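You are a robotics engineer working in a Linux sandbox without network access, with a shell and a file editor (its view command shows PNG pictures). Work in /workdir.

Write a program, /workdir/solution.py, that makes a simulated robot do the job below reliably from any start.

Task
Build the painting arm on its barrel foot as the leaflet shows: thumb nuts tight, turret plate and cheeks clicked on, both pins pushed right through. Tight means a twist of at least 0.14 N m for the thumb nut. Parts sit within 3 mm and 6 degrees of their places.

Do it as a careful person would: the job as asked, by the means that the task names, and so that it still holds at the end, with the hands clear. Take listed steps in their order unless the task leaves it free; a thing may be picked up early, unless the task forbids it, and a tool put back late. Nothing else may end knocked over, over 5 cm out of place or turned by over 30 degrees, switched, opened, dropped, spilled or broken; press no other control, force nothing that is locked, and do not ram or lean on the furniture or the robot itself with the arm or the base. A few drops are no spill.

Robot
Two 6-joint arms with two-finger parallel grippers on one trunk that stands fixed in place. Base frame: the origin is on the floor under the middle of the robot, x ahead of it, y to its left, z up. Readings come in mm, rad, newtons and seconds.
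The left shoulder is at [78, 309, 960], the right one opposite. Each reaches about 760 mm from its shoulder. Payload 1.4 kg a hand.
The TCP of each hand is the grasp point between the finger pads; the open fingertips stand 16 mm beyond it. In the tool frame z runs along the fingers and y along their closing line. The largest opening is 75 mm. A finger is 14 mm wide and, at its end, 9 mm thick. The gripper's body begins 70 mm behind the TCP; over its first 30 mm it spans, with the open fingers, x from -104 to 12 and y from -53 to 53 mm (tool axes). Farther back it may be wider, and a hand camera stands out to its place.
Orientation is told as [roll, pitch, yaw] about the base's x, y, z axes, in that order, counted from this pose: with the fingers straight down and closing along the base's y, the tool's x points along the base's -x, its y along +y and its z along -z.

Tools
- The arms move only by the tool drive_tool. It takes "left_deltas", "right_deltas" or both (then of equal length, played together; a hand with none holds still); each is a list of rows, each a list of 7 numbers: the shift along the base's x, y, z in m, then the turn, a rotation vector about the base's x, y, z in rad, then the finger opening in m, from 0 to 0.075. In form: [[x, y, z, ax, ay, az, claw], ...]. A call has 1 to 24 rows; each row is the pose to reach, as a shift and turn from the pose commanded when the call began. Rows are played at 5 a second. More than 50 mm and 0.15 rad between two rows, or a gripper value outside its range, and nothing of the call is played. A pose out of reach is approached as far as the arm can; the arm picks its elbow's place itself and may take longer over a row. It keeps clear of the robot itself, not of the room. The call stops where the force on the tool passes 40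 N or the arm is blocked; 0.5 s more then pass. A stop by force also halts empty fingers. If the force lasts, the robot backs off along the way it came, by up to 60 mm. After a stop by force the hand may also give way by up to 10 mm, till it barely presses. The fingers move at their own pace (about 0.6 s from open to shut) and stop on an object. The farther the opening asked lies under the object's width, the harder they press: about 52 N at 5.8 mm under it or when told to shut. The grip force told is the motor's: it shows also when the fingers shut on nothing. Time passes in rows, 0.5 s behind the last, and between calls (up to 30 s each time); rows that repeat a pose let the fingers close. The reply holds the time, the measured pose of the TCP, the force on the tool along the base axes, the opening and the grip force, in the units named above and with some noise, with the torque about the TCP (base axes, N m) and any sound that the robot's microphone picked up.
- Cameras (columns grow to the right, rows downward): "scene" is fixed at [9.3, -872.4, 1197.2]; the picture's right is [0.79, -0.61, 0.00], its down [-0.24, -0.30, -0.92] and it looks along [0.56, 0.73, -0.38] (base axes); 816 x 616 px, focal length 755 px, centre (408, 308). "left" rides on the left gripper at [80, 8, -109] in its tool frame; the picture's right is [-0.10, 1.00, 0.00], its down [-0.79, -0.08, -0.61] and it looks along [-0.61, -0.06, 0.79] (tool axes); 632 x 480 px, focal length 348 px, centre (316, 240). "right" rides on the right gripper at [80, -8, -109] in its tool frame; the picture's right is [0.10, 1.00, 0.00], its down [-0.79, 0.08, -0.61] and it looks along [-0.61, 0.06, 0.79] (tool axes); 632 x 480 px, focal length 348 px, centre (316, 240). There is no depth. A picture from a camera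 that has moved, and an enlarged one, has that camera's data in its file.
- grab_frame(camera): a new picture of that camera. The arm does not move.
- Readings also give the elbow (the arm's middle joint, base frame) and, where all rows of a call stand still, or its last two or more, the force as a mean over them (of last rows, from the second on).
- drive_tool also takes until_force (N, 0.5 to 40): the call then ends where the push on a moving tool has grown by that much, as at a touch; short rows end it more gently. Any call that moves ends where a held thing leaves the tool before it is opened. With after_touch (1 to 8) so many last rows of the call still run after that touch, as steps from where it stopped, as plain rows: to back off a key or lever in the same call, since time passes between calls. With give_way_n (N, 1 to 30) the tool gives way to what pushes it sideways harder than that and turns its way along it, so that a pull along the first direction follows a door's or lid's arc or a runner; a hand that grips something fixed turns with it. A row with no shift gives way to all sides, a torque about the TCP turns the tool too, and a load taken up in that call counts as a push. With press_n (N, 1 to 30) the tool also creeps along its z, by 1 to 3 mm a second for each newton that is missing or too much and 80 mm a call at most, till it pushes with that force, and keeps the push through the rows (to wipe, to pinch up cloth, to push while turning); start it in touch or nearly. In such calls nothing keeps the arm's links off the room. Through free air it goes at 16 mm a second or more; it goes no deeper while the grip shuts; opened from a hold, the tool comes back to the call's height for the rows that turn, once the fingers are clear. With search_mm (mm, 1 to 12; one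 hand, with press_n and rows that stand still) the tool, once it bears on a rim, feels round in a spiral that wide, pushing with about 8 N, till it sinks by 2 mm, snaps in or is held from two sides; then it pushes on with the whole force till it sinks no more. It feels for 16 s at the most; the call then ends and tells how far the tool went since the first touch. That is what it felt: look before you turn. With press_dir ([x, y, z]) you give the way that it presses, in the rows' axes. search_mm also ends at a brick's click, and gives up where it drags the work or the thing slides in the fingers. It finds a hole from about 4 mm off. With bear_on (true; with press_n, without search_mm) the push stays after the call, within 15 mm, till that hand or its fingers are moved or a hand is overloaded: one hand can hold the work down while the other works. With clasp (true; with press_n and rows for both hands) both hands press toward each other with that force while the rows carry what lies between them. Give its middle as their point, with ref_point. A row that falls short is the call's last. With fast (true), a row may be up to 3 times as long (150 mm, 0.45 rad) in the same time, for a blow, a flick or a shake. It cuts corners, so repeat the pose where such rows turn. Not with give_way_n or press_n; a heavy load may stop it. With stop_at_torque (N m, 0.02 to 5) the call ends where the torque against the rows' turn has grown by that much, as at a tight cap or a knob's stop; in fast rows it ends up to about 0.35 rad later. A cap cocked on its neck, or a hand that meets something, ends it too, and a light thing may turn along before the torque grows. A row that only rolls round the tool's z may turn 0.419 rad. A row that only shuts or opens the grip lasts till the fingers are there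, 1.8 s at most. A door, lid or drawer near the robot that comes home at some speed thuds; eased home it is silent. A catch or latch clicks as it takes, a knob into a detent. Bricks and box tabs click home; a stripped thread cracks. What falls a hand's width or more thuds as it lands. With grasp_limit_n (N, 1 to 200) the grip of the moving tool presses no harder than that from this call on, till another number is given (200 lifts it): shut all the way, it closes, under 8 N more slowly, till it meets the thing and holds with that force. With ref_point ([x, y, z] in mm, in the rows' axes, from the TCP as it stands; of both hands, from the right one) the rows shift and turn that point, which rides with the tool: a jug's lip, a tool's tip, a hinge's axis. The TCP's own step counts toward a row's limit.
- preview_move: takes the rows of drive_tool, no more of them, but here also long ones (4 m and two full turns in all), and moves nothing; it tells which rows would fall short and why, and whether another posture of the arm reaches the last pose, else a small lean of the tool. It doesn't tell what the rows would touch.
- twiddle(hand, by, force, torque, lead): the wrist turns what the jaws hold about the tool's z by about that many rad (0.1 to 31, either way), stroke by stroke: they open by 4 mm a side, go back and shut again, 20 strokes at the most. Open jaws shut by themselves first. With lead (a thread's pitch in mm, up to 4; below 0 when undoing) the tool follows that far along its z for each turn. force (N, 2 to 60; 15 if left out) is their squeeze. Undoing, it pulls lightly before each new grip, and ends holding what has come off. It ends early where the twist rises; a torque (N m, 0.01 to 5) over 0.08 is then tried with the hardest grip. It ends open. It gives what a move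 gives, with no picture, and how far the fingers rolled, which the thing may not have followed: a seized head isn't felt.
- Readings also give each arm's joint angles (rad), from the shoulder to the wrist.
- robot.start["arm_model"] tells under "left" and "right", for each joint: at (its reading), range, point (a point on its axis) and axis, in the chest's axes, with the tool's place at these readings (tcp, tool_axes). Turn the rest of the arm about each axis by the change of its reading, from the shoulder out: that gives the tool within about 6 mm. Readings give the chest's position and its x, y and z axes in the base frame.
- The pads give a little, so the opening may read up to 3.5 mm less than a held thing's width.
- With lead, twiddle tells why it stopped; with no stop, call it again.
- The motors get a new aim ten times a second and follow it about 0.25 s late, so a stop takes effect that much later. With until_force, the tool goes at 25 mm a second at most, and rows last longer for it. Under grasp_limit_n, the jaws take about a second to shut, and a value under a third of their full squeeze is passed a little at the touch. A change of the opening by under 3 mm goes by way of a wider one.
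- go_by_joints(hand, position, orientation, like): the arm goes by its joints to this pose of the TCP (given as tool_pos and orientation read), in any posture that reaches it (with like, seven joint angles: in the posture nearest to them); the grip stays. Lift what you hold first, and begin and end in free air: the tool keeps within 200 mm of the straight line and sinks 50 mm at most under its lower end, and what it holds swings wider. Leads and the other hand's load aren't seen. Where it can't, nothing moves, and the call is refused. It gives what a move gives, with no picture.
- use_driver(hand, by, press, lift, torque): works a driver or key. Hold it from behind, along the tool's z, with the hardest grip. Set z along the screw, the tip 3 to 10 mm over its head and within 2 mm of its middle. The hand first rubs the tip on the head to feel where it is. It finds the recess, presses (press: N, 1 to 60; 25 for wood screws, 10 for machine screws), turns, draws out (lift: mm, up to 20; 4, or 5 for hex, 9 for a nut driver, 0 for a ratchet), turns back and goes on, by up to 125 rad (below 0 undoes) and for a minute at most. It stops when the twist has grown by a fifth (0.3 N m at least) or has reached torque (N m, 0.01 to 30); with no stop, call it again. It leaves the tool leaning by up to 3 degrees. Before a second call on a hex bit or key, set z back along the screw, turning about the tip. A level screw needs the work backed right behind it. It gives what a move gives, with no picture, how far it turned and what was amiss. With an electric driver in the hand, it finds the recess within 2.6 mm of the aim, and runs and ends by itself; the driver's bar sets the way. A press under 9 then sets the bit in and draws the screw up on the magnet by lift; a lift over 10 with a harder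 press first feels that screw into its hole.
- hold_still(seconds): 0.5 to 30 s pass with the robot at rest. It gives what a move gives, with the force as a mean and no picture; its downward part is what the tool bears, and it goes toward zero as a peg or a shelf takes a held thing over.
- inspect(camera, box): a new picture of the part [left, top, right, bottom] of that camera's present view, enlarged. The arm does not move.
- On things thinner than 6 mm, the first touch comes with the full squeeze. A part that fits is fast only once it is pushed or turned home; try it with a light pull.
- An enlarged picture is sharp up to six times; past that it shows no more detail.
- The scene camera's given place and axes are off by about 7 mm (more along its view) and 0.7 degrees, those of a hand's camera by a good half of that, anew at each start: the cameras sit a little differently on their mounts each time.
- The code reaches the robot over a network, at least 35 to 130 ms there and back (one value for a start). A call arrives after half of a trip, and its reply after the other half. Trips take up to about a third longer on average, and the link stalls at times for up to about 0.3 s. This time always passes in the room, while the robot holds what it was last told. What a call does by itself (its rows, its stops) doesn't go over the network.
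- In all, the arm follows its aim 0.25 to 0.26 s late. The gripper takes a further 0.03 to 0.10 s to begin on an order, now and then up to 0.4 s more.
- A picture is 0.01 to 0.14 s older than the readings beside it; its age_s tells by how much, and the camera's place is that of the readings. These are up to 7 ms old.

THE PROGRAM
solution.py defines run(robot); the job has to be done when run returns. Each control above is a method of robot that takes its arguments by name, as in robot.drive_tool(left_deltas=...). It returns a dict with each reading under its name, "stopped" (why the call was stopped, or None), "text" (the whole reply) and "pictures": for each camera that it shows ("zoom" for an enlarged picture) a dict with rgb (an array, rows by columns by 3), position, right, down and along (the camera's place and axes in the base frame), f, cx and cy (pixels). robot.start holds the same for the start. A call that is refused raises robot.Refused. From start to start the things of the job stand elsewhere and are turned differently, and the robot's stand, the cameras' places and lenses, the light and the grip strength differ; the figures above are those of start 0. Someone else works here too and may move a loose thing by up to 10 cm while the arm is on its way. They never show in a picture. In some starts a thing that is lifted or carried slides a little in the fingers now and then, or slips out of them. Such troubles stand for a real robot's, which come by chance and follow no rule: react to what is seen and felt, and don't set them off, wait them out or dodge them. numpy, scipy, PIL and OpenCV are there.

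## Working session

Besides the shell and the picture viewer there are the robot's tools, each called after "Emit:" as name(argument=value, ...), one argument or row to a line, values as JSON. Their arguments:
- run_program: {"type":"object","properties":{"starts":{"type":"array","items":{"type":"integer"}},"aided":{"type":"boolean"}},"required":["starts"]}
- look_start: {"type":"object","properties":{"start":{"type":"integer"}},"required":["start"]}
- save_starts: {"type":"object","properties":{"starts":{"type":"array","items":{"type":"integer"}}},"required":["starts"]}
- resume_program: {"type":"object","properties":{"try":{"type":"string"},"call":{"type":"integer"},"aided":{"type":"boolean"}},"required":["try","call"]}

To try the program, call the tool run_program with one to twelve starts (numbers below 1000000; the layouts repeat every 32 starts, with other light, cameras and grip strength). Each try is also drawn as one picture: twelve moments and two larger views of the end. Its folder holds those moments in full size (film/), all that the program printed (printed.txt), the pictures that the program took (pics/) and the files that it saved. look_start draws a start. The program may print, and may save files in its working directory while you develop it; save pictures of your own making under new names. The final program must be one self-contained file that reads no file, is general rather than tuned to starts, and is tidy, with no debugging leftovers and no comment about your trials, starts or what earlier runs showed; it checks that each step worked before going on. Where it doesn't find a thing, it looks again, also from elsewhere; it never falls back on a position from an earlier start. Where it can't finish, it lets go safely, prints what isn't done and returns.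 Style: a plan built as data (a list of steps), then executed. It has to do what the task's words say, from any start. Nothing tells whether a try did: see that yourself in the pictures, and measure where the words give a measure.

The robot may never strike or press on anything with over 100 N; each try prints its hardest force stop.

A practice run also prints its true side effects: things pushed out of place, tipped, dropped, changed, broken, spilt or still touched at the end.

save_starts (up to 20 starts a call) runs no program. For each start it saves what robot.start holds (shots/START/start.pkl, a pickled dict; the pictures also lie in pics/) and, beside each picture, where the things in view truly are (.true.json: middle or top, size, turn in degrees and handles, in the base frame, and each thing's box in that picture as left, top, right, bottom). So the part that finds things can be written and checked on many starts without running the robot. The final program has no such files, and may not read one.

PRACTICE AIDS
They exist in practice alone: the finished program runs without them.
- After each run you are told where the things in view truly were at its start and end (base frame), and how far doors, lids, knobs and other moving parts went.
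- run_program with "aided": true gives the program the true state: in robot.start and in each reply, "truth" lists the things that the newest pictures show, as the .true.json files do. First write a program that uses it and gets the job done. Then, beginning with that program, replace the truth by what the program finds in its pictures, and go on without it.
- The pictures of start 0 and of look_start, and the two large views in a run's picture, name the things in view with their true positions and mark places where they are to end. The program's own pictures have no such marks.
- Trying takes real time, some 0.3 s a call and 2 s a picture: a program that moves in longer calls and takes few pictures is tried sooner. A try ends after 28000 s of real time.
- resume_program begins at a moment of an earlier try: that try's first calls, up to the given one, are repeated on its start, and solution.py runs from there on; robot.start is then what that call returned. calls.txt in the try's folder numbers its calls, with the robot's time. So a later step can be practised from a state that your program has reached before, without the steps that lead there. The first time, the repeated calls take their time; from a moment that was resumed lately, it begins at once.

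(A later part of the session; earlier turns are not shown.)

Emit:
run_program(
  starts=[28,29,30,31,214,215,216,217,198,209,195,204],
)

```text
start 28: the program ran to its end; ended at 2879 s after 2047 calls; force stops 0; side effects: pa micro is still touched; picture: runs/033_start28/film.png
truly, at the start (base frame, mm): base servo middle [394.0, 475.0, 770.0], turned 47.0 degrees; battery middle [420.0, 106.0, 776.0], turned 162.0 degrees; spacer middle [525.0, 486.0, 746.0], turned -51.0 degrees; spacer middle [518.0, 447.0, 746.0], turned 144.0 degrees; bridge plate middle [525.0, 220.0, 762.0], turned -90.0 degrees; bearing ring middle [530.0, 300.0, 763.0], turned -90.0 degrees; upper link middle [640.0, -225.0, 809.0], turned -90.0 degrees; forearm middle [697.0, -139.0, 755.0], turned 143.0 degrees; shoulder pin middle [446.0, -35.0, 767.0], turned -90.0 degrees; elbow pin middle [440.0, -95.0, 767.0], turned -90.0 degrees; wrist block middle [419.0, -228.0, 763.0], turned 127.0 degrees; wrist servo middle [737.0, -242.0, 755.0], turned -61.0 degrees; pink wrist brush middle [480.0, -215.0, 799.0], turned -90.0 degrees; thumb nut middle [476.0, 349.0, 758.0], turned -149.0 degrees; thumb nut middle [463.0, 495.0, 746.0], turned 169.0 degrees; turret plate middle [630.0, 282.0, 765.0], turned -90.0 degrees
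truly, at the end (base frame, mm): base servo middle [561.0, 104.0, 800.0], turned -89.0 degrees; battery middle [560.0, 61.0, 788.0], turned 90.0 degrees; bridge plate middle [561.0, 94.0, 812.0], turned -91.0 degrees; upper link middle [561.0, 118.0, 882.0], turned -89.0 degrees; forearm middle [561.0, 100.0, 927.0], turned -89.0 degrees; shoulder pin middle [558.0, 119.0, 863.0], turned -89.0 degrees; elbow pin middle [559.0, 118.0, 925.0], turned -89.0 degrees; wrist block middle [562.0, 35.0, 935.0], turned -88.0 degrees; wrist servo middle [561.0, 48.0, 965.0], turned -88.0 degrees; pink wrist brush middle [480.0, -215.0, 799.0], turned -90.0 degrees; thumb nut middle [519.0, 94.0, 821.0], turned -174.0 degrees; thumb nut middle [603.0, 94.0, 821.0], turned 150.0 degrees; turret plate middle [561.0, 101.0, 826.0], turned -89.0 degrees; shoulder cheek middle [576.0, 119.0, 849.0], turned -89.0 degrees; shoulder cheek middle [546.0, 118.0, 849.0], turned -89.0 degrees; barrel foot middle [561.0, 94.0, 790.0], turned -90.0 degrees
                                              ^^^^^^^^^^^^^^^^^^^^^
harness.Cap: call cap

start 29: the program ran to its end; ended at 3035 s after 2117 calls; force stops 0; side effects: pa upper is still touched; picture: runs/033_start29/film.png
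truly, at the start (base frame, mm): base servo middle [457.0, 307.0, 782.0], turned -105.0 degrees; battery middle [652.0, -8.0, 776.0], turned -96.0 degrees; spacer middle [590.0, 248.0, 758.0], turned -69.0 degrees; spacer middle [384.0, 77.0, 758.0], turned 87.0 degrees; bridge plate middle [525.0, 120.0, 762.0], turned -90.0 degrees; bearing ring middle [530.0, 200.0, 763.0], turned -90.0 degrees; upper link middle [640.0, -325.0, 809.0], turned -90.0 degrees; forearm middle [696.0, -171.0, 755.0], turned -85.0 degrees; shoulder pin middle [446.0, -135.0, 767.0], turned -90.0 degrees; elbow pin middle [440.0, -195.0, 767.0], turned -90.0 degrees; wrist block middle [547.0, -220.0, 763.0], turned -7.0 degrees; wrist servo middle [487.0, -353.0, 767.0], turned 103.0 degrees; pink wrist brush middle [480.0, -315.0, 799.0], turned -90.0 degrees; thumb nut middle [480.0, 235.0, 758.0], turned -90.0 degrees; thumb nut middle [506.0, 395.0, 746.0], turned 72.0 degrees; turret plate middle [630.0, 182.0, 765.0], turned -90.0 degrees
truly, at the end (base frame, mm): base servo middle [561.0, 5.0, 800.0], turned -91.0 degrees; battery middle [561.0, -38.0, 788.0], turned -90.0 degrees; spacer middle [519.0, -5.0, 804.0], turned -47.0 degrees; spacer middle [603.0, -5.0, 804.0], turned 88.0 degrees; bridge plate middle [561.0, -5.0, 812.0], turned -90.0 degrees; bearing ring middle [561.0, -5.0, 818.0], turned -89.0 degrees; upper link middle [563.0, 19.0, 883.0], turned -90.0 degrees; forearm middle [431.0, -257.0, 828.0], turned -59.0 degrees; shoulder pin middle [538.0, 20.0, 865.0], turned -92.0 degrees; elbow pin middle [441.0, -195.0, 767.0], turned -90.0 degrees; wrist block middle [548.0, -220.0, 763.0], turned -7.0 degrees; wrist servo middle [488.0, -353.0, 767.0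], turned 103.0 degrees; pink wrist brush middle [481.0, -315.0, 799.0], turned -90.0 degrees; thumb nut middle [603.0, -5.0, 821.0], turned -166.0 degrees; thumb nut middle [519.0, -5.0, 821.0], turned 46.0 degrees; turret plate middle [562.0, 2.0, 826.0], turned -91.0 degrees
                                              ^^^^^^^^^^^^^^^^^^^^^
harness.Cap: call cap

start 30: the program ran to its end; ended at 2928 s after 2600 calls; force stops 0; side effects: none; picture: runs/033_start30/film.png
truly, at the start (base frame, mm): base servo middle [284.0, 299.0, 782.0], turned 149.0 degrees; battery middle [490.0, 387.0, 764.0], turned -17.0 degrees; spacer middle [319.0, 229.0, 758.0], turned -126.0 degrees; spacer middle [550.0, 157.0, 758.0], turned 17.0 degrees; bridge plate middle [425.0, 170.0, 762.0], turned -90.0 degrees; bearing ring middle [430.0, 250.0, 763.0], turned -90.0 degrees; upper link middle [540.0, -275.0, 809.0], turned -90.0 degrees; forearm middle [307.0, 48.0, 771.0], turned -75.0 degrees; shoulder pin middle [346.0, -85.0, 767.0], turned -90.0 degrees; elbow pin middle [340.0, -145.0, 767.0], turned -90.0 degrees; wrist block middle [615.0, -120.0, 751.0], turned -96.0 degrees; wrist servo middle [356.0, -216.0, 767.0], turned -85.0 degrees; pink wrist brush middle [380.0, -265.0, 799.0], turned -90.0 degrees; thumb nut middle [380.0, 249.0, 758.0], turned -44.0 degrees; thumb nut middle [383.0, 391.0, 746.0], turned 168.0 degrees; turret plate middle [530.0, 232.0, 765.0], turned -90.0 degrees
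truly, at the end (base frame, mm): base servo middle [460.0, 54.0, 800.0], turned -90.0 degrees; battery middle [460.0, 11.0, 788.0], turned -90.0 degrees; spacer middle [502.0, 45.0, 804.0], turned -126.0 degrees; spacer middle [418.0, 45.0, 804.0], turned 18.0 degrees; bridge plate middle [460.0, 45.0, 812.0], turned -91.0 degrees; bearing ring middle [430.0, 250.0, 763.0], turned -90.0 degrees; upper link middle [540.0, -275.0, 809.0], turned -90.0 degrees; forearm middle [307.0, 47.0, 771.0], turned -75.0 degrees; shoulder pin middle [346.0, -85.0, 767.0], turned -90.0 degrees; elbow pin middle [340.0, -145.0, 767.0], turned -90.0 degrees; wrist block middle [615.0, -120.0, 751.0], turned -96.0 degrees; wrist servo middle [356.0, -216.0, 767.0], turned -85.0 degrees; pink wrist brush middle [380.0, -265.0, 799.0], turned -90.0 degrees; thumb nut middle [502.0, 44.0, 821.0], turned -73.0 degrees; thumb nut middle [347.0, 297.0, 758.0], turned 107.0 degrees; turret plate middle [530.0, 231.0, 765.0], turned -90.0 degrees
                                              ^^^^^^^^^^^^^^^^^^^^^
harness.Cap: call cap

start 31: the program ran to its end; ended at 2251 s after 1598 calls; force stops 0; side effects: none; picture: runs/033_start31/film.png
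truly, at the start (base frame, mm): base servo middle [293.0, 259.0, 782.0], turned 136.0 degrees; battery middle [366.0, 381.0, 764.0], turned 43.0 degrees; spacer middle [504.0, 115.0, 758.0], turned -23.0 degrees; spacer middle [294.0, -4.0, 758.0], turned -42.0 degrees; bridge plate middle [425.0, 120.0, 762.0], turned -90.0 degrees; bearing ring middle [430.0, 200.0, 763.0], turned -90.0 degrees; upper link middle [540.0, -325.0, 809.0], turned -90.0 degrees; forearm middle [596.0, -4.0, 755.0], turned -126.0 degrees; shoulder pin middle [346.0, -135.0, 767.0], turned -90.0 degrees; elbow pin middle [340.0, -195.0, 767.0], turned -90.0 degrees; wrist block middle [369.0, -247.0, 763.0], turned -34.0 degrees; wrist servo middle [492.0, -195.0, 767.0], turned 30.0 degrees; pink wrist brush middle [380.0, -315.0, 799.0], turned -90.0 degrees; thumb nut middle [366.0, 217.0, 758.0], turned -13.0 degrees; thumb nut middle [380.0, 285.0, 758.0], turned -90.0 degrees; turret plate middle [530.0, 182.0, 765.0], turned -90.0 degrees
truly, at the end (base frame, mm): base servo middle [460.0, 6.0, 800.0], turned -90.0 degrees; battery middle [459.0, -39.0, 788.0], turned -90.0 degrees; spacer middle [418.0, -5.0, 804.0], turned -144.0 degrees; spacer middle [502.0, -5.0, 804.0], turned -39.0 degrees; bridge plate middle [459.0, -4.0, 812.0], turned -90.0 degrees; upper link middle [460.0, 19.0, 882.0], turned -90.0 degrees; forearm middle [460.0, 0.0, 927.0], turned -90.0 degrees; shoulder pin middle [457.0, 19.0, 864.0], turned -90.0 degrees; elbow pin middle [458.0, 18.0, 926.0], turned -90.0 degrees; wrist block middle [459.0, -66.0, 934.0], turned -90.0 degrees; wrist servo middle [459.0, -50.0, 949.0], turned -90.0 degrees; pink wrist brush middle [459.0, -84.0, 921.0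], turned -93.0 degrees; thumb nut middle [502.0, -5.0, 821.0], turned -32.0 degrees; thumb nut middle [418.0, -5.0, 821.0], turned -111.0 degrees; turret plate middle [459.0, 2.0, 826.0], turned -90.0 degrees; shoulder cheek middle [475.0, 19.0, 849.0], turned -91.0 degrees
DONE

start 214: the program ran to its end; ended at 2348 s after 1784 calls; force stops 0; side effects: none; picture: runs/033_start214/film.png
truly, at the start (base frame, mm): base servo middle [346.0, 248.0, 782.0], turned 58.0 degrees; battery middle [364.0, 63.0, 776.0], turned -174.0 degrees; spacer middle [322.0, 451.0, 746.0], turned 127.0 degrees; spacer middle [549.0, 348.0, 758.0], turned -28.0 degrees; bridge plate middle [475.0, 170.0, 762.0], turned -90.0 degrees; bearing ring middle [480.0, 250.0, 763.0], turned -90.0 degrees; upper link middle [590.0, -275.0, 809.0], turned -90.0 degrees; forearm middle [619.0, -140.0, 774.0], turned -100.0 degrees; shoulder pin middle [396.0, -85.0, 767.0], turned -90.0 degrees; elbow pin middle [390.0, -145.0, 767.0], turned -90.0 degrees; wrist block middle [304.0, -83.0, 751.0], turned -79.0 degrees; wrist servo middle [378.0, -340.0, 755.0], turned -164.0 degrees; pink wrist brush middle [430.0, -265.0, 799.0], turned -90.0 degrees; thumb nut middle [425.0, 268.0, 758.0], turned 150.0 degrees; thumb nut middle [417.0, 380.0, 750.0], turned 0.0 degrees; turret plate middle [580.0, 232.0, 765.0], turned -90.0 degrees
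truly, at the end (base frame, mm): base servo middle [511.0, 55.0, 800.0], turned -90.0 degrees; battery middle [511.0, 11.0, 788.0], turned -90.0 degrees; spacer middle [553.0, 45.0, 804.0], turned 125.0 degrees; spacer middle [469.0, 46.0, 804.0], turned 106.0 degrees; bridge plate middle [511.0, 45.0, 812.0], turned -91.0 degrees; bearing ring middle [511.0, 45.0, 818.0], turned -92.0 degrees; upper link middle [511.0, 69.0, 882.0], turned -90.0 degrees; forearm middle [511.0, 49.0, 927.0], turned -90.0 degrees; shoulder pin middle [509.0, 69.0, 864.0], turned -90.0 degrees; elbow pin middle [509.0, 68.0, 926.0], turned -90.0 degrees; wrist block middle [511.0, -16.0, 934.0], turned -90.0 degrees; wrist servo middle [511.0, 0.0, 949.0], turned -90.0 degrees; pink wrist brush middle [511.0, -35.0, 921.0], turned -83.0 degrees; thumb nut middle [553.0, 45.0, 821.0], turned 126.0 degrees; thumb nut middle [469.0, 45.0, 821.0], turned -108.0 degrees; turret plate middle [511.0, 52.0, 826.0], turned -90.0 degrees
DONE

start 215: the program ran to its end; ended at 2466 s after 1799 calls; force stops 0; side effects: none; picture: runs/033_start215/film.png
truly, at the start (base frame, mm): base servo middle [344.0, -64.0, 782.0], turned -24.0 degrees; battery middle [334.0, 186.0, 776.0], turned -121.0 degrees; spacer middle [337.0, 259.0, 758.0], turned -146.0 degrees; spacer middle [320.0, 122.0, 746.0], turned 87.0 degrees; bridge plate middle [475.0, 70.0, 762.0], turned -90.0 degrees; bearing ring middle [480.0, 150.0, 763.0], turned -90.0 degrees; upper link middle [590.0, -375.0, 809.0], turned -90.0 degrees; forearm middle [516.0, -249.0, 771.0], turned -17.0 degrees; shoulder pin middle [396.0, -185.0, 767.0], turned -90.0 degrees; elbow pin middle [390.0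, -245.0, 767.0], turned -90.0 degrees; wrist block middle [679.0, -192.0, 751.0], turned 11.0 degrees; wrist servo middle [312.0, -243.0, 755.0], turned -76.0 degrees; pink wrist brush middle [430.0, -365.0, 799.0], turned -90.0 degrees; thumb nut middle [428.0, 158.0, 758.0], turned 127.0 degrees; thumb nut middle [496.0, 337.0, 746.0], turned 11.0 degrees; turret plate middle [580.0, 132.0, 765.0], turned -90.0 degrees
truly, at the end (base frame, mm): base servo middle [511.0, -45.0, 800.0], turned -90.0 degrees; battery middle [511.0, -89.0, 788.0], turned -90.0 degrees; spacer middle [553.0, -55.0, 804.0], turned -136.0 degrees; spacer middle [469.0, -55.0, 804.0], turned 89.0 degrees; bridge plate middle [511.0, -55.0, 812.0], turned -90.0 degrees; bearing ring middle [511.0, -55.0, 818.0], turned -92.0 degrees; upper link middle [511.0, -32.0, 882.0], turned -90.0 degrees; forearm middle [511.0, -51.0, 927.0], turned -90.0 degrees; shoulder pin middle [509.0, -31.0, 864.0], turned -90.0 degrees; elbow pin middle [509.0, -33.0, 926.0], turned -90.0 degrees; wrist block middle [512.0, -117.0, 934.0], turned -90.0 degrees; wrist servo middle [512.0, -101.0, 949.0], turned -90.0 degrees; pink wrist brush middle [512.0, -135.0, 921.0], turned -92.0 degrees; thumb nut middle [469.0, -55.0, 821.0], turned 103.0 degrees; thumb nut middle [553.0, -55.0, 821.0], turned -11.0 degrees; turret plate middle [511.0, -48.0, 826.0], turned -90.0 degrees
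DONE

start 216: the program ran to its end; ended at 2452 s after 1718 calls; force stops 0; side effects: none; picture: runs/033_start216/film.png
truly, at the start (base frame, mm): base servo middle [409.0, -18.0, 782.0], turned -63.0 degrees; battery middle [426.0, 257.0, 753.0], turned 5.0 degrees; spacer middle [691.0, -83.0, 746.0], turned -111.0 degrees; spacer middle [387.0, 107.0, 758.0], turned -169.0 degrees; bridge plate middle [525.0, 20.0, 762.0], turned -90.0 degrees; bearing ring middle [530.0, 100.0, 763.0], turned -90.0 degrees; upper link middle [640.0, -425.0, 809.0], turned -90.0 degrees; forearm middle [726.0, -362.0, 748.0], turned 71.0 degrees; shoulder pin middle [446.0, -235.0, 767.0], turned -90.0 degrees; elbow pin middle [440.0, -295.0, 767.0], turned -90.0 degrees; wrist block middle [551.0, -228.0, 763.0], turned 28.0 degrees; wrist servo middle [540.0, -389.0, 767.0], turned 44.0 degrees; pink wrist brush middle [480.0, -415.0, 799.0], turned -90.0 degrees; thumb nut middle [480.0, 135.0, 758.0], turned -90.0 degrees; thumb nut middle [486.0, 272.0, 746.0], turned -99.0 degrees; turret plate middle [630.0, 82.0, 765.0], turned -90.0 degrees
truly, at the end (base frame, mm): base servo middle [561.0, -95.0, 800.0], turned -90.0 degrees; battery middle [561.0, -139.0, 788.0], turned 90.0 degrees; spacer middle [519.0, -105.0, 804.0], turned -104.0 degrees; bridge plate middle [561.0, -105.0, 812.0], turned -90.0 degrees; upper link middle [561.0, -81.0, 882.0], turned -90.0 degrees; forearm middle [561.0, -99.0, 928.0], turned -90.0 degrees; shoulder pin middle [559.0, -81.0, 863.0], turned -90.0 degrees; elbow pin middle [441.0, -295.0, 767.0], turned -90.0 degrees; wrist block middle [552.0, -228.0, 763.0], turned 28.0 degrees; pink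 wrist brush middle [481.0, -415.0, 799.0], turned -90.0 degrees; thumb nut middle [603.0, -105.0, 821.0], turned -117.0 degrees; thumb nut middle [519.0, -105.0, 821.0], turned -129.0 degrees; turret plate middle [561.0, -98.0, 826.0], turned -91.0 degrees; shoulder cheek middle [576.0, -81.0, 849.0], turned -89.0 degrees; shoulder cheek middle [546.0, -81.0, 849.0], turned -89.0 degrees; barrel foot middle [561.0, -105.0, 790.0], turned -90.0 degrees
passe(f"{step.name}: {trouble}")
lib.Impasse: elbow pin: there is no free way for the arm

start 217: the program ran to its end; ended at 2884 s after 2083 calls; force stops 0; side effects: none; picture: runs/033_start217/film.png
truly, at the start (base frame, mm): base servo middle [605.0, 367.0, 770.0], turned 133.0 degrees; battery middle [359.0, 134.0, 764.0], turned 34.0 degrees; spacer middle [393.0, 191.0, 758.0], turned 148.0 degrees; spacer middle [736.0, 106.0, 746.0], turned 136.0 degrees; bridge plate middle [525.0, 120.0, 762.0], turned -90.0 degrees; bearing ring middle [530.0, 200.0, 763.0], turned -90.0 degrees; upper link middle [640.0, -325.0, 809.0], turned -90.0 degrees; forearm middle [558.0, -259.0, 771.0], turned -102.0 degrees; shoulder pin middle [446.0, -135.0, 767.0], turned -90.0 degrees; elbow pin middle [440.0, -195.0, 767.0], turned -90.0 degrees; wrist block middle [557.0, -114.0, 763.0], turned -90.0 degrees; wrist servo middle [734.0, -271.0, 755.0], turned -160.0 degrees; pink wrist brush middle [480.0, -315.0, 799.0], turned -90.0 degrees; thumb nut middle [464.0, 211.0, 758.0], turned 174.0 degrees; thumb nut middle [472.0, 307.0, 758.0], turned -117.0 degrees; turret plate middle [630.0, 182.0, 765.0], turned -90.0 degrees
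truly, at the end (base frame, mm): base servo middle [561.0, 5.0, 800.0], turned -90.0 degrees; battery middle [561.0, -39.0, 788.0], turned -91.0 degrees; spacer middle [518.0, -5.0, 804.0], turned 97.0 degrees; spacer middle [602.0, -5.0, 804.0], turned 132.0 degrees; bridge plate middle [561.0, -5.0, 812.0], turned -90.0 degrees; bearing ring middle [561.0, -5.0, 818.0], turned -91.0 degrees; upper link middle [561.0, 19.0, 882.0], turned -90.0 degrees; forearm middle [561.0, -1.0, 927.0], turned -90.0 degrees; shoulder pin middle [559.0, 19.0, 864.0], turned -90.0 degrees; elbow pin middle [559.0, 18.0, 926.0], turned -90.0 degrees; wrist block middle [561.0, -66.0, 934.0], turned -90.0 degrees; wrist servo middle [561.0, -50.0, 949.0], turned -90.0 degrees; pink wrist brush middle [561.0, -84.0, 921.0], turned -99.0 degrees; thumb nut middle [519.0, -5.0, 821.0], turned -135.0 degrees; turret plate middle [561.0, 2.0, 826.0], turned -90.0 degrees; shoulder cheek middle [576.0, 19.0, 849.0], turned -90.0 degrees
DONE

start 198: the program ran to its end; ended at 2342 s after 1726 calls; force stops 0; side effects: none; picture: runs/033_start198/film.png
truly, at the start (base frame, mm): base servo middle [485.0, 348.0, 770.0], turned -41.0 degrees; battery middle [439.0, -93.0, 776.0], turned -124.0 degrees; spacer middle [446.0, 38.0, 758.0], turned 67.0 degrees; spacer middle [692.0, 318.0, 746.0], turned -7.0 degrees; bridge plate middle [525.0, 120.0, 762.0], turned -90.0 degrees; bearing ring middle [530.0, 200.0, 763.0], turned -90.0 degrees; upper link middle [640.0, -325.0, 809.0], turned -90.0 degrees; forearm middle [700.0, -153.0, 753.0], turned 105.0 degrees; shoulder pin middle [446.0, -135.0, 767.0], turned -90.0 degrees; elbow pin middle [440.0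, -195.0, 767.0], turned -90.0 degrees; wrist block middle [354.0, -15.0, 756.0], turned 79.0 degrees; wrist servo middle [519.0, -278.0, 767.0], turned -95.0 degrees; pink wrist brush middle [480.0, -315.0, 799.0], turned -90.0 degrees; thumb nut middle [480.0, 235.0, 758.0], turned -90.0 degrees; thumb nut middle [480.0, 285.0, 758.0], turned -90.0 degrees; turret plate middle [630.0, 182.0, 765.0], turned -90.0 degrees
truly, at the end (base frame, mm): base servo middle [561.0, 4.0, 800.0], turned -90.0 degrees; battery middle [562.0, -39.0, 788.0], turned -90.0 degrees; spacer middle [603.0, -5.0, 804.0], turned 66.0 degrees; spacer middle [519.0, -5.0, 804.0], turned -6.0 degrees; bridge plate middle [562.0, -5.0, 812.0], turned -90.0 degrees; bearing ring middle [562.0, -5.0, 818.0], turned -89.0 degrees; upper link middle [562.0, 18.0, 882.0], turned -91.0 degrees; forearm middle [562.0, -2.0, 927.0], turned -91.0 degrees; shoulder pin middle [559.0, 18.0, 864.0], turned -91.0 degrees; elbow pin middle [560.0, 17.0, 926.0], turned -91.0 degrees; wrist block middle [561.0, -67.0, 934.0], turned -91.0 degrees; wrist servo middle [561.0, -52.0, 949.0], turned -91.0 degrees; pink wrist brush middle [561.0, -86.0, 921.0], turned -85.0 degrees; thumb nut middle [603.0, -5.0, 821.0], turned -113.0 degrees; thumb nut middle [519.0, -5.0, 821.0], turned -120.0 degrees; turret plate middle [561.0, 1.0, 826.0], turned -91.0 degrees
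DONE

start 209: the program ran to its end; ended at 544 s after 384 calls; force stops 0; side effects: none; picture: runs/033_start209/film.png
truly, at the start (base frame, mm): base servo middle [606.0, 166.0, 770.0], turned -64.0 degrees; battery middle [295.0, 224.0, 776.0], turned 159.0 degrees; spacer middle [364.0, 136.0, 758.0], turned -132.0 degrees; spacer middle [265.0, 112.0, 746.0], turned 120.0 degrees; bridge plate middle [425.0, 70.0, 762.0], turned -90.0 degrees; bearing ring middle [430.0, 150.0, 763.0], turned -90.0 degrees; upper link middle [540.0, -375.0, 809.0], turned -90.0 degrees; forearm middle [478.0, -167.0, 771.0], turned 2.0 degrees; shoulder pin middle [346.0, -185.0, 767.0], turned -90.0 degrees; elbow pin middle [340.0, -245.0, 767.0], turned -90.0 degrees; wrist block middle [598.0, -92.0, 751.0], turned -89.0 degrees; wrist servo middle [619.0, -435.0, 755.0], turned 177.0 degrees; pink wrist brush middle [380.0, -365.0, 799.0], turned -90.0 degrees; thumb nut middle [380.0, 185.0, 758.0], turned -90.0 degrees; thumb nut middle [357.0, 315.0, 746.0], turned 86.0 degrees; turret plate middle [530.0, 132.0, 765.0], turned -90.0 degrees
truly, at the end (base frame, mm): base servo middle [460.0, -45.0, 800.0], turned -90.0 degrees; battery middle [460.0, -88.0, 788.0], turned 90.0 degrees; spacer middle [502.0, -55.0, 804.0], turned -132.0 degrees; spacer middle [418.0, -55.0, 804.0], turned 42.0 degrees; bridge plate middle [444.0, 11.0, 775.0], turned -55.0 degrees; bearing ring middle [430.0, 150.0, 763.0], turned -90.0 degrees; upper link middle [540.0, -375.0, 809.0], turned -90.0 degrees; forearm middle [478.0, -167.0, 771.0], turned 2.0 degrees; shoulder pin middle [346.0, -185.0, 767.0], turned -90.0 degrees; elbow pin middle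 [340.0, -245.0, 767.0], turned -90.0 degrees; wrist block middle [324.0, 94.0, 763.0], turned -30.0 degrees; wrist servo middle [619.0, -435.0, 755.0], turned 177.0 degrees; pink wrist brush middle [380.0, -365.0, 799.0], turned -90.0 degrees; thumb nut middle [380.0, 185.0, 758.0], turned -90.0 degrees; thumb nut middle [357.0, 315.0, 746.0], turned 86.0 degrees; turret plate middle [530.0, 132.0, 765.0], turned -90.0 degrees
ep.name}: {trouble}")
lib.Impasse: bridge plate: there is no way to take hold of the part

start 195: the program ran to its end; ended at 3199 s after 2224 calls; force stops 0; side effects: pa brush is still touched; picture: runs/033_start195/film.png
truly, at the start (base frame, mm): base servo middle [387.0, 117.0, 782.0], turned -16.0 degrees; battery middle [713.0, 54.0, 748.0], turned 127.0 degrees; spacer middle [382.0, 51.0, 758.0], turned -101.0 degrees; spacer middle [439.0, 184.0, 758.0], turned -78.0 degrees; bridge plate middle [525.0, 170.0, 762.0], turned -90.0 degrees; bearing ring middle [530.0, 250.0, 763.0], turned -90.0 degrees; upper link middle [640.0, -275.0, 809.0], turned -90.0 degrees; forearm middle [697.0, -197.0, 760.0], turned 175.0 degrees; shoulder pin middle [446.0, -85.0, 767.0], turned -90.0 degrees; elbow pin middle [440.0, -145.0, 767.0], turned -90.0 degrees; wrist block middle [711.0, -317.0, 757.0], turned -37.0 degrees; wrist servo middle [491.0, -217.0, 767.0], turned 32.0 degrees; pink wrist brush middle [480.0, -265.0, 799.0], turned -90.0 degrees; thumb nut middle [480.0, 285.0, 758.0], turned -90.0 degrees; thumb nut middle [489.0, 378.0, 750.0], turned -180.0 degrees; turret plate middle [630.0, 232.0, 765.0], turned -90.0 degrees
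truly, at the end (base frame, mm): base servo middle [561.0, 55.0, 800.0], turned -90.0 degrees; spacer middle [603.0, 44.0, 804.0], turned -107.0 degrees; spacer middle [519.0, 45.0, 804.0], turned 81.0 degrees; bridge plate middle [561.0, 45.0, 812.0], turned -91.0 degrees; bearing ring middle [561.0, 45.0, 818.0], turned -88.0 degrees; upper link middle [561.0, 68.0, 882.0], turned -92.0 degrees; forearm middle [560.0, 49.0, 927.0], turned -92.0 degrees; shoulder pin middle [559.0, 69.0, 864.0], turned -92.0 degrees; elbow pin middle [559.0, 67.0, 926.0], turned -92.0 degrees; wrist block middle [559.0, -17.0, 934.0], turned -92.0 degrees; wrist servo middle [559.0, -1.0, 949.0], turned -92.0 degrees; pink wrist brush middle [560.0, -39.0, 1008.0], turned -91.0 degrees; thumb nut middle [518.0, 45.0, 821.0], turned 79.0 degrees; turret plate middle [561.0, 51.0, 826.0], turned -92.0 degrees; shoulder cheek middle [576.0, 68.0, 849.0], turned -92.0 degrees; shoulder cheek middle [546.0, 69.0, 849.0], turned -91.0 degrees
                                              ^^^^^^^^^^^^^^^^^^^^^
harness.Cap: call cap

start 204: the program ran to its end; ended at 1576 s after 1062 calls; force stops 0; side effects: none; picture: runs/033_start204/film.png
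truly, at the start (base frame, mm): base servo middle [700.0, 108.0, 770.0], turned -98.0 degrees; battery middle [444.0, 333.0, 764.0], turned 61.0 degrees; spacer middle [487.0, 123.0, 758.0], turned 9.0 degrees; spacer middle [455.0, 289.0, 746.0], turned 123.0 degrees; bridge plate middle [525.0, 70.0, 762.0], turned -90.0 degrees; bearing ring middle [530.0, 150.0, 763.0], turned -90.0 degrees; upper link middle [640.0, -375.0, 809.0], turned -90.0 degrees; forearm middle [410.0, -78.0, 771.0], turned -56.0 degrees; shoulder pin middle [446.0, -185.0, 767.0], turned -90.0 degrees; elbow pin middle [440.0, -245.0, 767.0], turned -90.0 degrees; wrist block middle [504.0, -297.0, 763.0], turned 27.0 degrees; wrist servo middle [352.0, -259.0, 746.0], turned 109.0 degrees; pink wrist brush middle [480.0, -365.0, 799.0], turned -90.0 degrees; thumb nut middle [480.0, 185.0, 758.0], turned -90.0 degrees; thumb nut middle [481.0, 221.0, 758.0], turned -113.0 degrees; turret plate middle [630.0, 132.0, 765.0], turned -90.0 degrees
truly, at the end (base frame, mm): base servo middle [561.0, -45.0, 800.0], turned -90.0 degrees; battery middle [561.0, -89.0, 788.0], turned 90.0 degrees; spacer middle [603.0, -55.0, 804.0], turned 4.0 degrees; spacer middle [519.0, -55.0, 804.0], turned 130.0 degrees; bridge plate middle [561.0, -55.0, 812.0], turned -90.0 degrees; bearing ring middle [561.0, -55.0, 818.0], turned -88.0 degrees; upper link middle [640.0, -375.0, 809.0], turned -90.0 degrees; forearm middle [410.0, -78.0, 771.0], turned -56.0 degrees; shoulder pin middle [446.0, -185.0, 767.0], turned -90.0 degrees; elbow pin middle [440.0, -245.0, 767.0], turned -90.0 degrees; wrist block middle [504.0, -297.0, 763.0], turned 27.0 degrees; wrist servo middle [352.0, -259.0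, 746.0], turned 109.0 degrees; pink wrist brush middle [480.0, -365.0, 799.0], turned -90.0 degrees; thumb nut middle [603.0, -55.0, 821.0], turned -108.0 degrees; thumb nut middle [519.0, -55.0, 821.0], turned -133.0 degrees; turret plate middle [475.0, 94.0, 783.0], turned 150.0 degrees
ep.name}: {trouble}")
lib.Impasse: turret plate: there is no way to take hold of the part
```

```bash
cd /workdir; for s in 28 29 30 216 209 195 204; do echo "== $s"; grep 'TROUBLE\|LOST\|FLIPPED\|REVIEW\|pop\|CHECKPOINT\|END' runs/033_start$s/log.txt | sed 's/CHECKPOINT/CK/; s/TROUBLE/T/' | cut -c1-90 | awk '{printf "%s; ", $0}' | cut -c1-2600; echo; done
```

```text
== 28
57 CK prepare cpu 52; 95 CK battery cpu 92; 141 CK base servo cpu 98; 222 CK far spacer cpu 108; 269 CK near spacer cpu 114; 334 CK bridge plate cpu 124; 405 CK far thumb nut cpu 135; 662 CK near thumb nut cpu 153; 882 CK bearing ring cpu 168; 936 CK turret plate cpu 176; 1094 CK far cheek cpu 196; 1142 CK near cheek cpu 201; 1221 CK upper link cpu 208; 1302 CK shoulder pin cpu 222; 1407 CK forearm cpu 236; 1462 LOST FOREARM [-2.6 -138.0 173.4|-44.1 -15.9 -2.9]; 1462 T forearm the part slipped out of the fingers; 1546 LOST FOREARM [-2.8 -285.1 57.7|-87.8 -23.5 23.5]; 1546 T forearm the part is not where it should be; 1725 CK elbow pin cpu 296; 1924 CK wrist block cpu 322; 2015 CK wrist servo cpu 337; 2048 END cpu 340.69 MB 287; 

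== 29
59 CK prepare cpu 149; 184 LOST BATTERY [93.1 77.4 45.4|-10.0 -179.7 -0.2]; 314 LOST BATTERY [101.7 75.4 7.1|3.6 125.5 125.3]; 475 REVIEW NUT 0.24 0.13 0.13; 475 LOST NUT [-79.8 240.1 -1.4|-0.1 0.0 -4.9]; 476 REVIEW NUT 0.24 0.10 0.09; 476 LOST NUT [-52.9 400.2 -12.4|1.7 -4.1 3.4]; 477 REVIEW BATTERY 0.09 0.05 0.08; 477 T forearm a part has been moved; 541 CK battery cpu 578; 671 CK base servo cpu 599; 751 CK far spacer cpu 613; 757 T far spacer the part lies otherwise than it seemed to; 830 CK near spacer cpu 632; 837 T near spacer the part lies otherwise than it seemed to; 849 T near spacer the part lies otherwise than it seemed to; 946 CK bridge plate cpu 666; 1016 CK far thumb nut cpu 677; 1020 REVIEW RING 0.20 0.07 0.12; 1020 LOST RING [-30.0 205.0 8.0|0.0 0.0 0.0]; 1020 T far thumb nut a part has been moved; 1313 CK near thumb nut cpu 697; 1536 CK bearing ring cpu 714; 1587 CK turret plate cpu 722; 1623 LOST TURRET [-110.3 243.0 6.8|0.2 0.3 1.6]; 1623 T turret plate the part is not where it should be; 1689 CK far cheek cpu 743; 1761 CK near cheek cpu 750; 1812 CK upper link cpu 756; 1831 T upper link the arm could not get there; 1997 CK shoulder pin cpu 780; 2066 HEARD pop; 2085 REVIEW ELBOW_PIN 0.27 0.05 0.11; 2085 LOST ELBOW_PIN [-130.0 -190.0 15.0|0.0 0.0 0.0]; 2085 T shoulder pin a part has been moved; 2118 END cpu 793.82 MB 511; 

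== 30
49 CK prepare cpu 38; 150 T far thumb nut the part lies otherwise than it seemed to; 220 T far thumb nut the part lies otherwise than it seemed to; 259 T far thumb nut the part lies otherwise than it seemed to; 388 CK battery cpu 191; 439 CK base servo cpu 198; 482 CK far spacer cpu 205; 572 CK near spacer cpu 218; 624 CK bridge plate cpu 229; 672 CK far thumb nut cpu 241; 860 CK near thumb nut cpu 256; 1091 T near thumb nut the part could not be turned the right way; 1308 T near thumb nut the part could not be turned the right way; 1529 T near thumb nut the part could not be turned the right way; 1750 T near thumb nut the part could not be turned the right way; 1973 T near thumb nut the part could not be turned the right way; 2207 T near thumb nut the part could not be turned the right way; 2441 T near thumb nut the part could not be turned the right way; 2601 END cpu 746.14 MB 433; 

== 216
51 CK prepare cpu 71; 64 LOST SPACER [132.6 -137.5 -11.5|-0.1 -0.2 -3.6]; 91 LOST FOREARM [164.6 -227.7 -2.9|116.5 -16.8 114.2]; 139 CK battery cpu 153; 178 REVIEW CHEEK 0.50 0.09 0.07; 178 LOST CHEEK [-5.0 280.0 1.0|0.0 0.0 0.0]; 178 T battery a part has been moved; 260 CK base servo cpu 175; 340 CK far spacer cpu 189; 406 CK near spacer cpu 197; 466 CK bridge plate cpu 206; 554 CK far thumb nut cpu 225; 756 CK near thumb nut cpu 239; 966 CK bearing ring cpu 257; 1037 CK turret plate cpu 266; 1142 CK far cheek cpu 279; 1227 CK near cheek cpu 287; 1287 CK upper link cpu 293; 1362 CK shoulder pin cpu 303; 1581 CK forearm cpu 333; 1718 CK elbow pin cpu 355; 1718 T elbow pin there is no free way for the arm; 1718 T clearing there is no free way for the arm; 1718 T clearing there is no free way for the arm; 1718 T clearing there is no free way for the arm; 1718 T elbow pin there is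 no free way for the arm; 1718 T clearing there is no free way for the arm; 1718 T clearing there is no free way for the arm; 1718 T clearing there is no free way for the arm; 1718 T elbow pin there is no free way for the arm; 1718 T clearing there is no free way for the arm; 1718 T clearing there is no free way for the arm; 1718 T clearing there is no free way for the arm; 1718 T elbow pin there is no free way for the arm; 1718 T clearing there is no free way for the arm; 1718 T clearing there is no free way for the arm; 1718 T clearing there is no free way for the arm; 1718 T elbow pin there is no free way for the arm; 1718 T clearing there is no free way for the arm; 1718 T clearing there is no free way for the arm; 1718 T clearing there is no free way for the arm; 1718 T elbow pin there is no free way for the arm; 1718 T clearing there is no free way for the arm; 1718 T clearing there is no free way for the arm; 1718 T clearing there is no free way for the arm; 1718 T elbow pin there is no free way for the arm; 1718 T clearing there is no free way for the arm; 1718 T clearing there is no free way for the arm; 1718 T clearing there is no free way for the arm; 1718 T elbow pin there is no free way for the arm; 1718 END cpu 377.70 MB 349; 

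== 209
55 CK prepare cpu 59; 85 CK battery cpu 91; 129 CK base servo cpu 97; 203 CK far spacer cpu 109; 253 CK near spacer cpu 116; 343 CK bridge plate cpu 134; 361 LOST BRIDGE [0.1 -3.1 116.9|-0.4 -0.1 -0.3]; 361 T bridge plate the part slipped out of the fingers; 378 T bridge plate there is no way to take hold of the part; 379 T bridge plate there is no way to take hold of the part; 380 T bridge plate there is no way to take hold of the part; 381 T bridge plate there is no way to take hold of the part; 382 T bridge plate there is no way to take hold of the part; 383 T bridge plate there is no way to take hold of the part; 384 T bridge plate there is no way to take hold of the part; 384 END cpu 180.96 MB 384; 

== 195
57 CK prepare cpu 70; 172 REVIEW FOREARM 0.50 0.16 0.08; 172 LOST FOREARM [154.9 -240.6 5.7|69.2 72.8 -78.1]; 172 T battery a part has been moved; 195 LOST BATTERY [135.9 156.1 -4.1|58.4 82.2 83.9]; 254 LOST FOREARM [210.4 -278.4 0.4|79.4 63.6 -81.6]; 254 T forearm the fingers did not close on the part; 320 T forearm there is no way to take hold of the part; 321 T forearm there is no way to take hold of the part; 333 LOST BLOCK [152.4 -383.2 -4.9|-12.1 24.2 51.7]; 347 T forearm there is no way to take hold of the part; 348 T forearm there is no way to take hold of the part; 349 T forearm there is no way to take hold of the part; 349 CK battery cpu 322; 488 CK base servo cpu 343; 506 LOST SERVO [-84.8 27.8 91.5|9.5 2.3 41.8]; 506 T base servo the part slipped out of the fingers; 509 REVIEW SPACER 0.70 0.25 0.17; 509 LOST SPACER [-121.0 139.1 0.0|-0.1 0.0 1.8]; 643 CK far spacer cpu 409; 753 CK near spacer cpu 422; 809 CK bridge plate cpu 430; 880 CK far thumb nut cpu 445; 1133 CK near thumb nut cpu 462; 1324 CK bearing ring cpu 474; 1390 CK turret plate cpu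 483; 1481 CK far cheek cpu 498; 1530 CK near cheek cpu 503; 1577 CK upper link cpu 509; 1665 CK shoulder pin cpu 524; 1772 CK forearm cpu 535; 1862 CK elbow pin cpu 553; 1972 CK wrist block cpu 564; 2088 CK wrist servo cpu 582; 2187 CK brush cpu 598; 2225 END cpu 603.11 MB 299; 

== 204
57 CK prepare cpu 37; 57 CK battery cpu 65; 130 CK base servo cpu 74; 212 CK far spacer cpu 96; 256 CK near spacer cpu 102; 367 CK bridge plate cpu 117; 386 LOST BRIDGE [-35.1 124.9 48.0|-0.3 0.5 -0.4]; 386 T bridge plate the part slipped out of the fingers; 486 CK far thumb nut cpu 143; 732 CK near thumb nut cpu 159; 937 CK bearing ring cpu 174; 995 CK turret plate cpu 184; 1033 LOST TURRET [-118.5 174.3 32.5|87.8 -23.5 -23.5]; 1033 T turret plate the part is not where it should be; 1056 T turret plate there is no way to take hold of the part; 1057 T turret plate there is no way to take hold of the part; 1058 T turret plate there is no way to take hold of the part; 1059 T turret plate there is no way to take hold of the part; 1060 T turret plate there is no way to take hold of the part; 1061 T turret plate there is no way to take hold of the part; 1062 T turret plate there is no way to take hold of the part; 1062 END cpu 228.35 MB 294; 
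```

```bash
cd /workdir && f(){ awk -v a=$2 -v b=$3 '$1>=a && $1<=b' runs/033_start$1/log.txt | grep -v 'look \|creep\|ran up' | cut -c1-${4:-190}; }; echo == 30; f 30 860 990 | grep -v 'at grasp\|refit'; echo == 30 prepare; f 30 49 390 | grep 'plan\|ready far th\|ready near th\|TROUBLE' | head -40; echo == 216; f 216 1690 1718 | grep -v TROUBLE; echo == 204; f 204 995 1056
```

```text
== 30
860 PLACED far thumb nut [0.1 -0.0 -0.1|0.2 -0.4 0.0]
860 CHECKPOINT near thumb nut cpu 256
860 plan tow left 1.02 19.50 19.50 None [-94.5 267.4 18.5|-0.4 -179.3 -0.9]
865 flips NUT True ((0.45 174.16) (0.31 63.31))
869 closed 19.50 18.40 [-0.7 0.5 -1.0|-0.1 0.2 0.2] [-0.3 -0.1 0.7]
872 lifted 18.40 [-0.3 0.1 1.1|0.6 -0.4 -0.0]
883 put down [0.0 0.3 -0.3|-0.2 0.0 0.1] [0.3 -0.1 4.5]
890 plan tow left 1.01 19.50 19.50 None [-113.7 251.4 18.8|-2.0 -179.4 -0.8]
896 flips NUT True ((0.46 180.62) (0.30 58.98))
900 closed 19.50 18.40 [-0.3 0.1 0.1|-0.2 -0.0 0.3] [-0.4 -0.1 0.2]
905 lifted 18.40 [-0.3 0.2 -0.2|0.9 -0.5 -0.0]
918 put down [0.9 -0.4 0.1|0.0 -0.1 0.0] [-1.7 -0.3 4.8]
925 plan tow left 1.02 19.50 19.50 None [-114.2 252.5 18.7|-0.5 -179.3 -0.5]
931 flips NUT True ((0.45 175.43) (0.28 52.61))
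935 closed 19.50 18.50 [1.1 0.5 0.8|0.0 -0.2 0.0] [0.1 -0.1 0.2]
938 lifted 18.50 [-0.8 0.1 -0.4|0.5 -0.8 0.0]
951 put down [-0.3 -0.4 -0.0|-0.2 -0.3 0.1] [-1.3 -0.5 4.7]
958 plan tow left 1.01 19.50 19.50 None [-113.6 252.0 18.7|0.5 -179.4 -0.4]
966 flips NUT True ((0.46 179.63) (0.29 58.22))
969 closed 19.50 18.30 [-0.2 0.8 -0.7|0.2 0.1 0.0] [-0.6 -0.1 0.9]
974 lifted 18.30 [0.2 0.1 1.0|0.5 -0.7 0.1]
987 put down [0.4 -0.2 0.1|-0.1 -0.2 0.3] [-0.5 -0.3 3.3]
== 30 prepare
49 ready far thumb nut inf inf
49 plan tow left 1.01 19.50 19.50 None [-76.6 345.7 6.5|30.0 -177.4 -0.6]
78 ready far thumb nut inf inf
78 plan tow left 1.02 19.50 19.50 None [-94.3 267.4 18.6|-1.0 -179.4 -0.4]
112 ready far thumb nut inf inf
112 plan tow left 1.02 19.50 19.50 None [-94.1 268.2 18.5|-0.7 -179.3 -0.1]
144 ready far thumb nut inf inf
144 plan tow left 1.02 19.50 19.50 None [-93.6 267.2 18.6|-1.3 -179.3 -0.3]
150 TROUBLE far thumb nut the part lies otherwise than it seemed to
152 ready far thumb nut inf inf
152 plan tow left 1.03 19.50 19.50 None [-94.1 267.1 18.5|1.9 178.3 0.3]
183 ready far thumb nut inf inf
183 plan tow left 1.03 19.50 19.50 None [-94.5 267.6 18.5|-3.1 -178.8 -0.4]
214 ready far thumb nut inf inf
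214 plan tow left 1.02 19.50 19.50 None [-93.6 268.4 18.5|-2.1 -179.3 -0.4]
220 TROUBLE far thumb nut the part lies otherwise than it seemed to
222 ready far thumb nut inf inf
222 plan tow left 1.04 19.50 19.50 None [-94.1 268.4 18.5|2.7 178.0 0.4]
251 ready far thumb nut inf inf
251 plan tow left 1.01 19.50 19.50 None [-93.6 267.4 18.5|-1.0 -179.5 -0.6]
259 TROUBLE far thumb nut the part lies otherwise than it seemed to
259 ready near thumb nut 0.62 0.62
259 ready far thumb nut inf inf
259 plan tow left 1.04 19.50 19.50 None [-94.2 267.3 18.4|1.7 178.0 0.7]
290 ready far thumb nut inf inf
290 plan tow left 1.02 19.50 19.50 None [-94.8 266.8 18.6|-0.8 -179.4 -0.6]
320 ready far thumb nut inf inf
320 plan tow left 1.02 19.50 19.50 None [-94.2 267.8 18.6|0.0 -179.4 -0.8]
356 ready far thumb nut inf inf
356 plan tow left 1.02 19.50 19.50 None [-93.6 268.2 18.6|-1.9 -179.4 -0.6]
388 plan fit left 1.20 17 17 None [29.4 340.4 39.1|-102.1 137.9 8.0]
== 216
1694 refit LINK ((0.47 [-0.0 -0.1 0.1|-0.0 0.1 -0.1]) (0.46 [-0.1 -0.5 0.2|-0.2 0.1 -0.2]) (0.46 [-0.0 -0.1 0.1|-0.0 0.1 -0.2])) 109.03 (0.33 0.38)
1694 refit FOREARM ((0.46 [0.0 -0.0 -0.1|-0.1 -0.5 0.1]) (0.47 [0.0 -0.2 0.1|-0.1 0.0 0.0]) (0.47 [0.0 -0.1 0.1|-0.1 -0.0 0.0])) 379.75 (0.15 0.16)
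1694 MISS [-0.1 -0.4 -35.2|0.0 0.5 -0.2] [-0.4 0.3 0.4]
1706 pushed [-0.6 0.3 -0.7|-0.8 0.2 -0.1] [-3.0 1.0 0.6]
1711 refit LINK ((0.39 [0.0 1.0 0.1|0.2 0.2 -0.1]) (0.45 [-0.4 4.5 0.9|1.4 0.4 -0.1]) (0.41 [-0.0 0.0 0.2|-0.8 0.3 -0.5])) 251.62 (0.58 0.59)
1711 refit FOREARM ((0.48 [-0.1 0.3 -0.3|0.1 -0.1 0.0]) (0.48 [-0.0 0.3 -0.3|0.1 0.0 0.0]) (0.48 [-0.0 0.2 -0.2|0.1 0.1 0.0])) 395.63 (0.15 0.18)
1711 MISS [-0.3 1.8 -0.2|0.4 0.8 -0.3] [-3.4 0.7 0.1]
1718 refit FOREARM ((0.46 [-0.5 -0.1 -1.0|-1.0 0.1 0.1]) (0.48 [-0.5 -0.4 -1.3|-1.4 0.0 0.0]) (0.49 [-0.6 0.3 -0.7|-0.5 0.1 0.1]) (0.48 [-0.4 -0.3 -1.4|-1.3 0.0 0.0]) (0.46 [-0.6 0.1 -0.6|-1
1718 refit LINK ((0.42 [-0.2 2.0 -0.1|0.9 -0.1 -0.2]) (0.44 [-0.3 3.1 -0.8|2.3 -0.1 -0.1]) (0.41 [-0.3 2.3 0.2|1.8 -0.1 0.4])) 305.56 (0.55 0.56)
1718 flips FOREARM True ((0.39 329.87) (0.08 -48.13) (0.21 59.28) (0.12 14.22))
1718 LET GO [-0.2 2.3 0.2|4.1 0.6 -0.5] False
1718 PLACED forearm [-0.2 2.3 0.2|4.1 0.6 -0.5]
1718 CHECKPOINT elbow pin cpu 355
1718 plan fit right 1.88 14 14 None [-146.1 -190.0 23.4|0.0 140.0 0.0]
1718 Traceback (most recent call last):
1718 END cpu 377.70 MB 349
== 204
995 refit RING ((0.59 [-0.3 -0.6 0.3|-0.2 0.2 0.0]) (0.59 [-0.3 -0.6 0.3|-0.2 0.2 0.2]) (0.59 [-0.3 -0.6 0.3|-0.2 0.2 0.2]) (0.59 [-0.3 -0.6 0.3|-0.2 0.2 0.3]) (0.11 [-0.2 -0.6 3.2|-0.5 -0.1
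995 refit SERVO ((0.38 [-0.2 0.1 0.0|0.0 0.1 -0.1]) (0.40 [0.6 0.1 -0.1|-0.0 -0.8 0.9])) 107.56 (0.16 0.29)
995 flips RING True ((0.42 152.49))
995 LET GO [0.1 -0.3 0.1|0.2 -1.0 1.0] False
995 PLACED bearing ring [0.1 -0.3 0.1|0.2 -1.0 1.0]
995 CHECKPOINT turret plate cpu 184
995 plan tow left 2.87 57 64.48 None [68.5 191.3 18.4|84.9 104.9 -40.5]
1003 refit TURRET ((0.61 [0.3 -0.0 0.1|-0.1 -0.1 0.4]) (0.61 [0.3 -0.0 0.1|-0.1 -0.1 0.4])) 331.19 (0.06 0.16)
1003 flips TURRET True ((0.49 332.41) (0.51 287.92) (0.55 324.62) (0.39 255.81))
1005 at grasp [0.6 0.0 -0.8|0.3 -0.2 0.2] [-4.4 1.0 1.4]
1006 closed 57 56.90 [-0.0 1.2 1.5|0.4 -0.2 -0.1] [1.7 0.1 0.3]
1010 refit TURRET ((0.40 [-0.1 -0.2 -0.7|-0.1 -0.4 0.2]) (0.52 [-2.7 -1.3 -1.2|0.2 0.8 0.9]) (0.42 [-0.6 -0.2 -0.6|-0.1 -0.8 -6.1]) (0.49 [-3.9 -1.5 -1.0|-0.0 0.7 -4.0]) (0.40 [-1.2 -0.2 -0.
1011 lifted 56.90 [-1.0 -4.4 0.1|-9.6 0.8 -8.6]
1016 refit TURRET ((0.30 [0.2 -0.0 -0.1|0.2 -0.3 1.7]) (0.60 [1.3 8.2 1.6|-0.2 -0.8 2.5]) (0.36 [2.4 6.7 1.8|-0.7 -1.6 1.2]) (0.61 [1.3 8.3 1.5|-0.2 -0.7 2.5]) (0.61 [1.3 8.2 1.6|-0.2 -0.8 2
1024 refit TURRET ((0.70 [0.3 -0.1 1.0|-0.2 -0.4 0.1]) (0.75 [-0.2 -0.0 1.6|0.4 0.7 0.1]) (0.48 [0.5 1.3 -7.0|1.9 3.0 -0.7]) (0.72 [0.2 -0.2 1.4|-0.2 -0.5 0.1]) (0.54 [0.4 0.8 -3.0|1.2 1.4 -
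1026 put down [-0.5 -0.4 -1.8|-0.3 0.3 -0.2] [-2.2 1.2 2.7]
1033 refit TURRET ((0.04 [0.2 -1.7 0.0|0.1 -0.1 -0.6]) (0.12 [4.1 -2.9 0.2|2.2 -1.6 -5.9])) 50.22 (0.95 1.59)
1033 LOST TURRET [-118.5 174.3 32.5|87.8 -23.5 -23.5]
1033 TROUBLE turret plate the part is not where it should be
1056 refit TURRET ((0.06 [1.8 -0.2 -0.3|-1.3 -0.8 -2.6]) (0.08 [187.6 6.3 -24.4|-88.9 23.7 20.3])) 61.51 (0.35 0.98)
1056 flips ((0.54 409.22) (0.53 469.79) (0.46 379.66) (0.57 442.13))
1056 find TURRET [-93.6 153.1 29.0] 0 0.53 722.47 [-88.2 156.6 29.6|92.6 43.1 -82.8]
1056 FOUND TURRET [-88.2 156.6 29.6|92.6 43.1 -82.8]
1056 TROUBLE turret plate there is no way to take hold of the part
```

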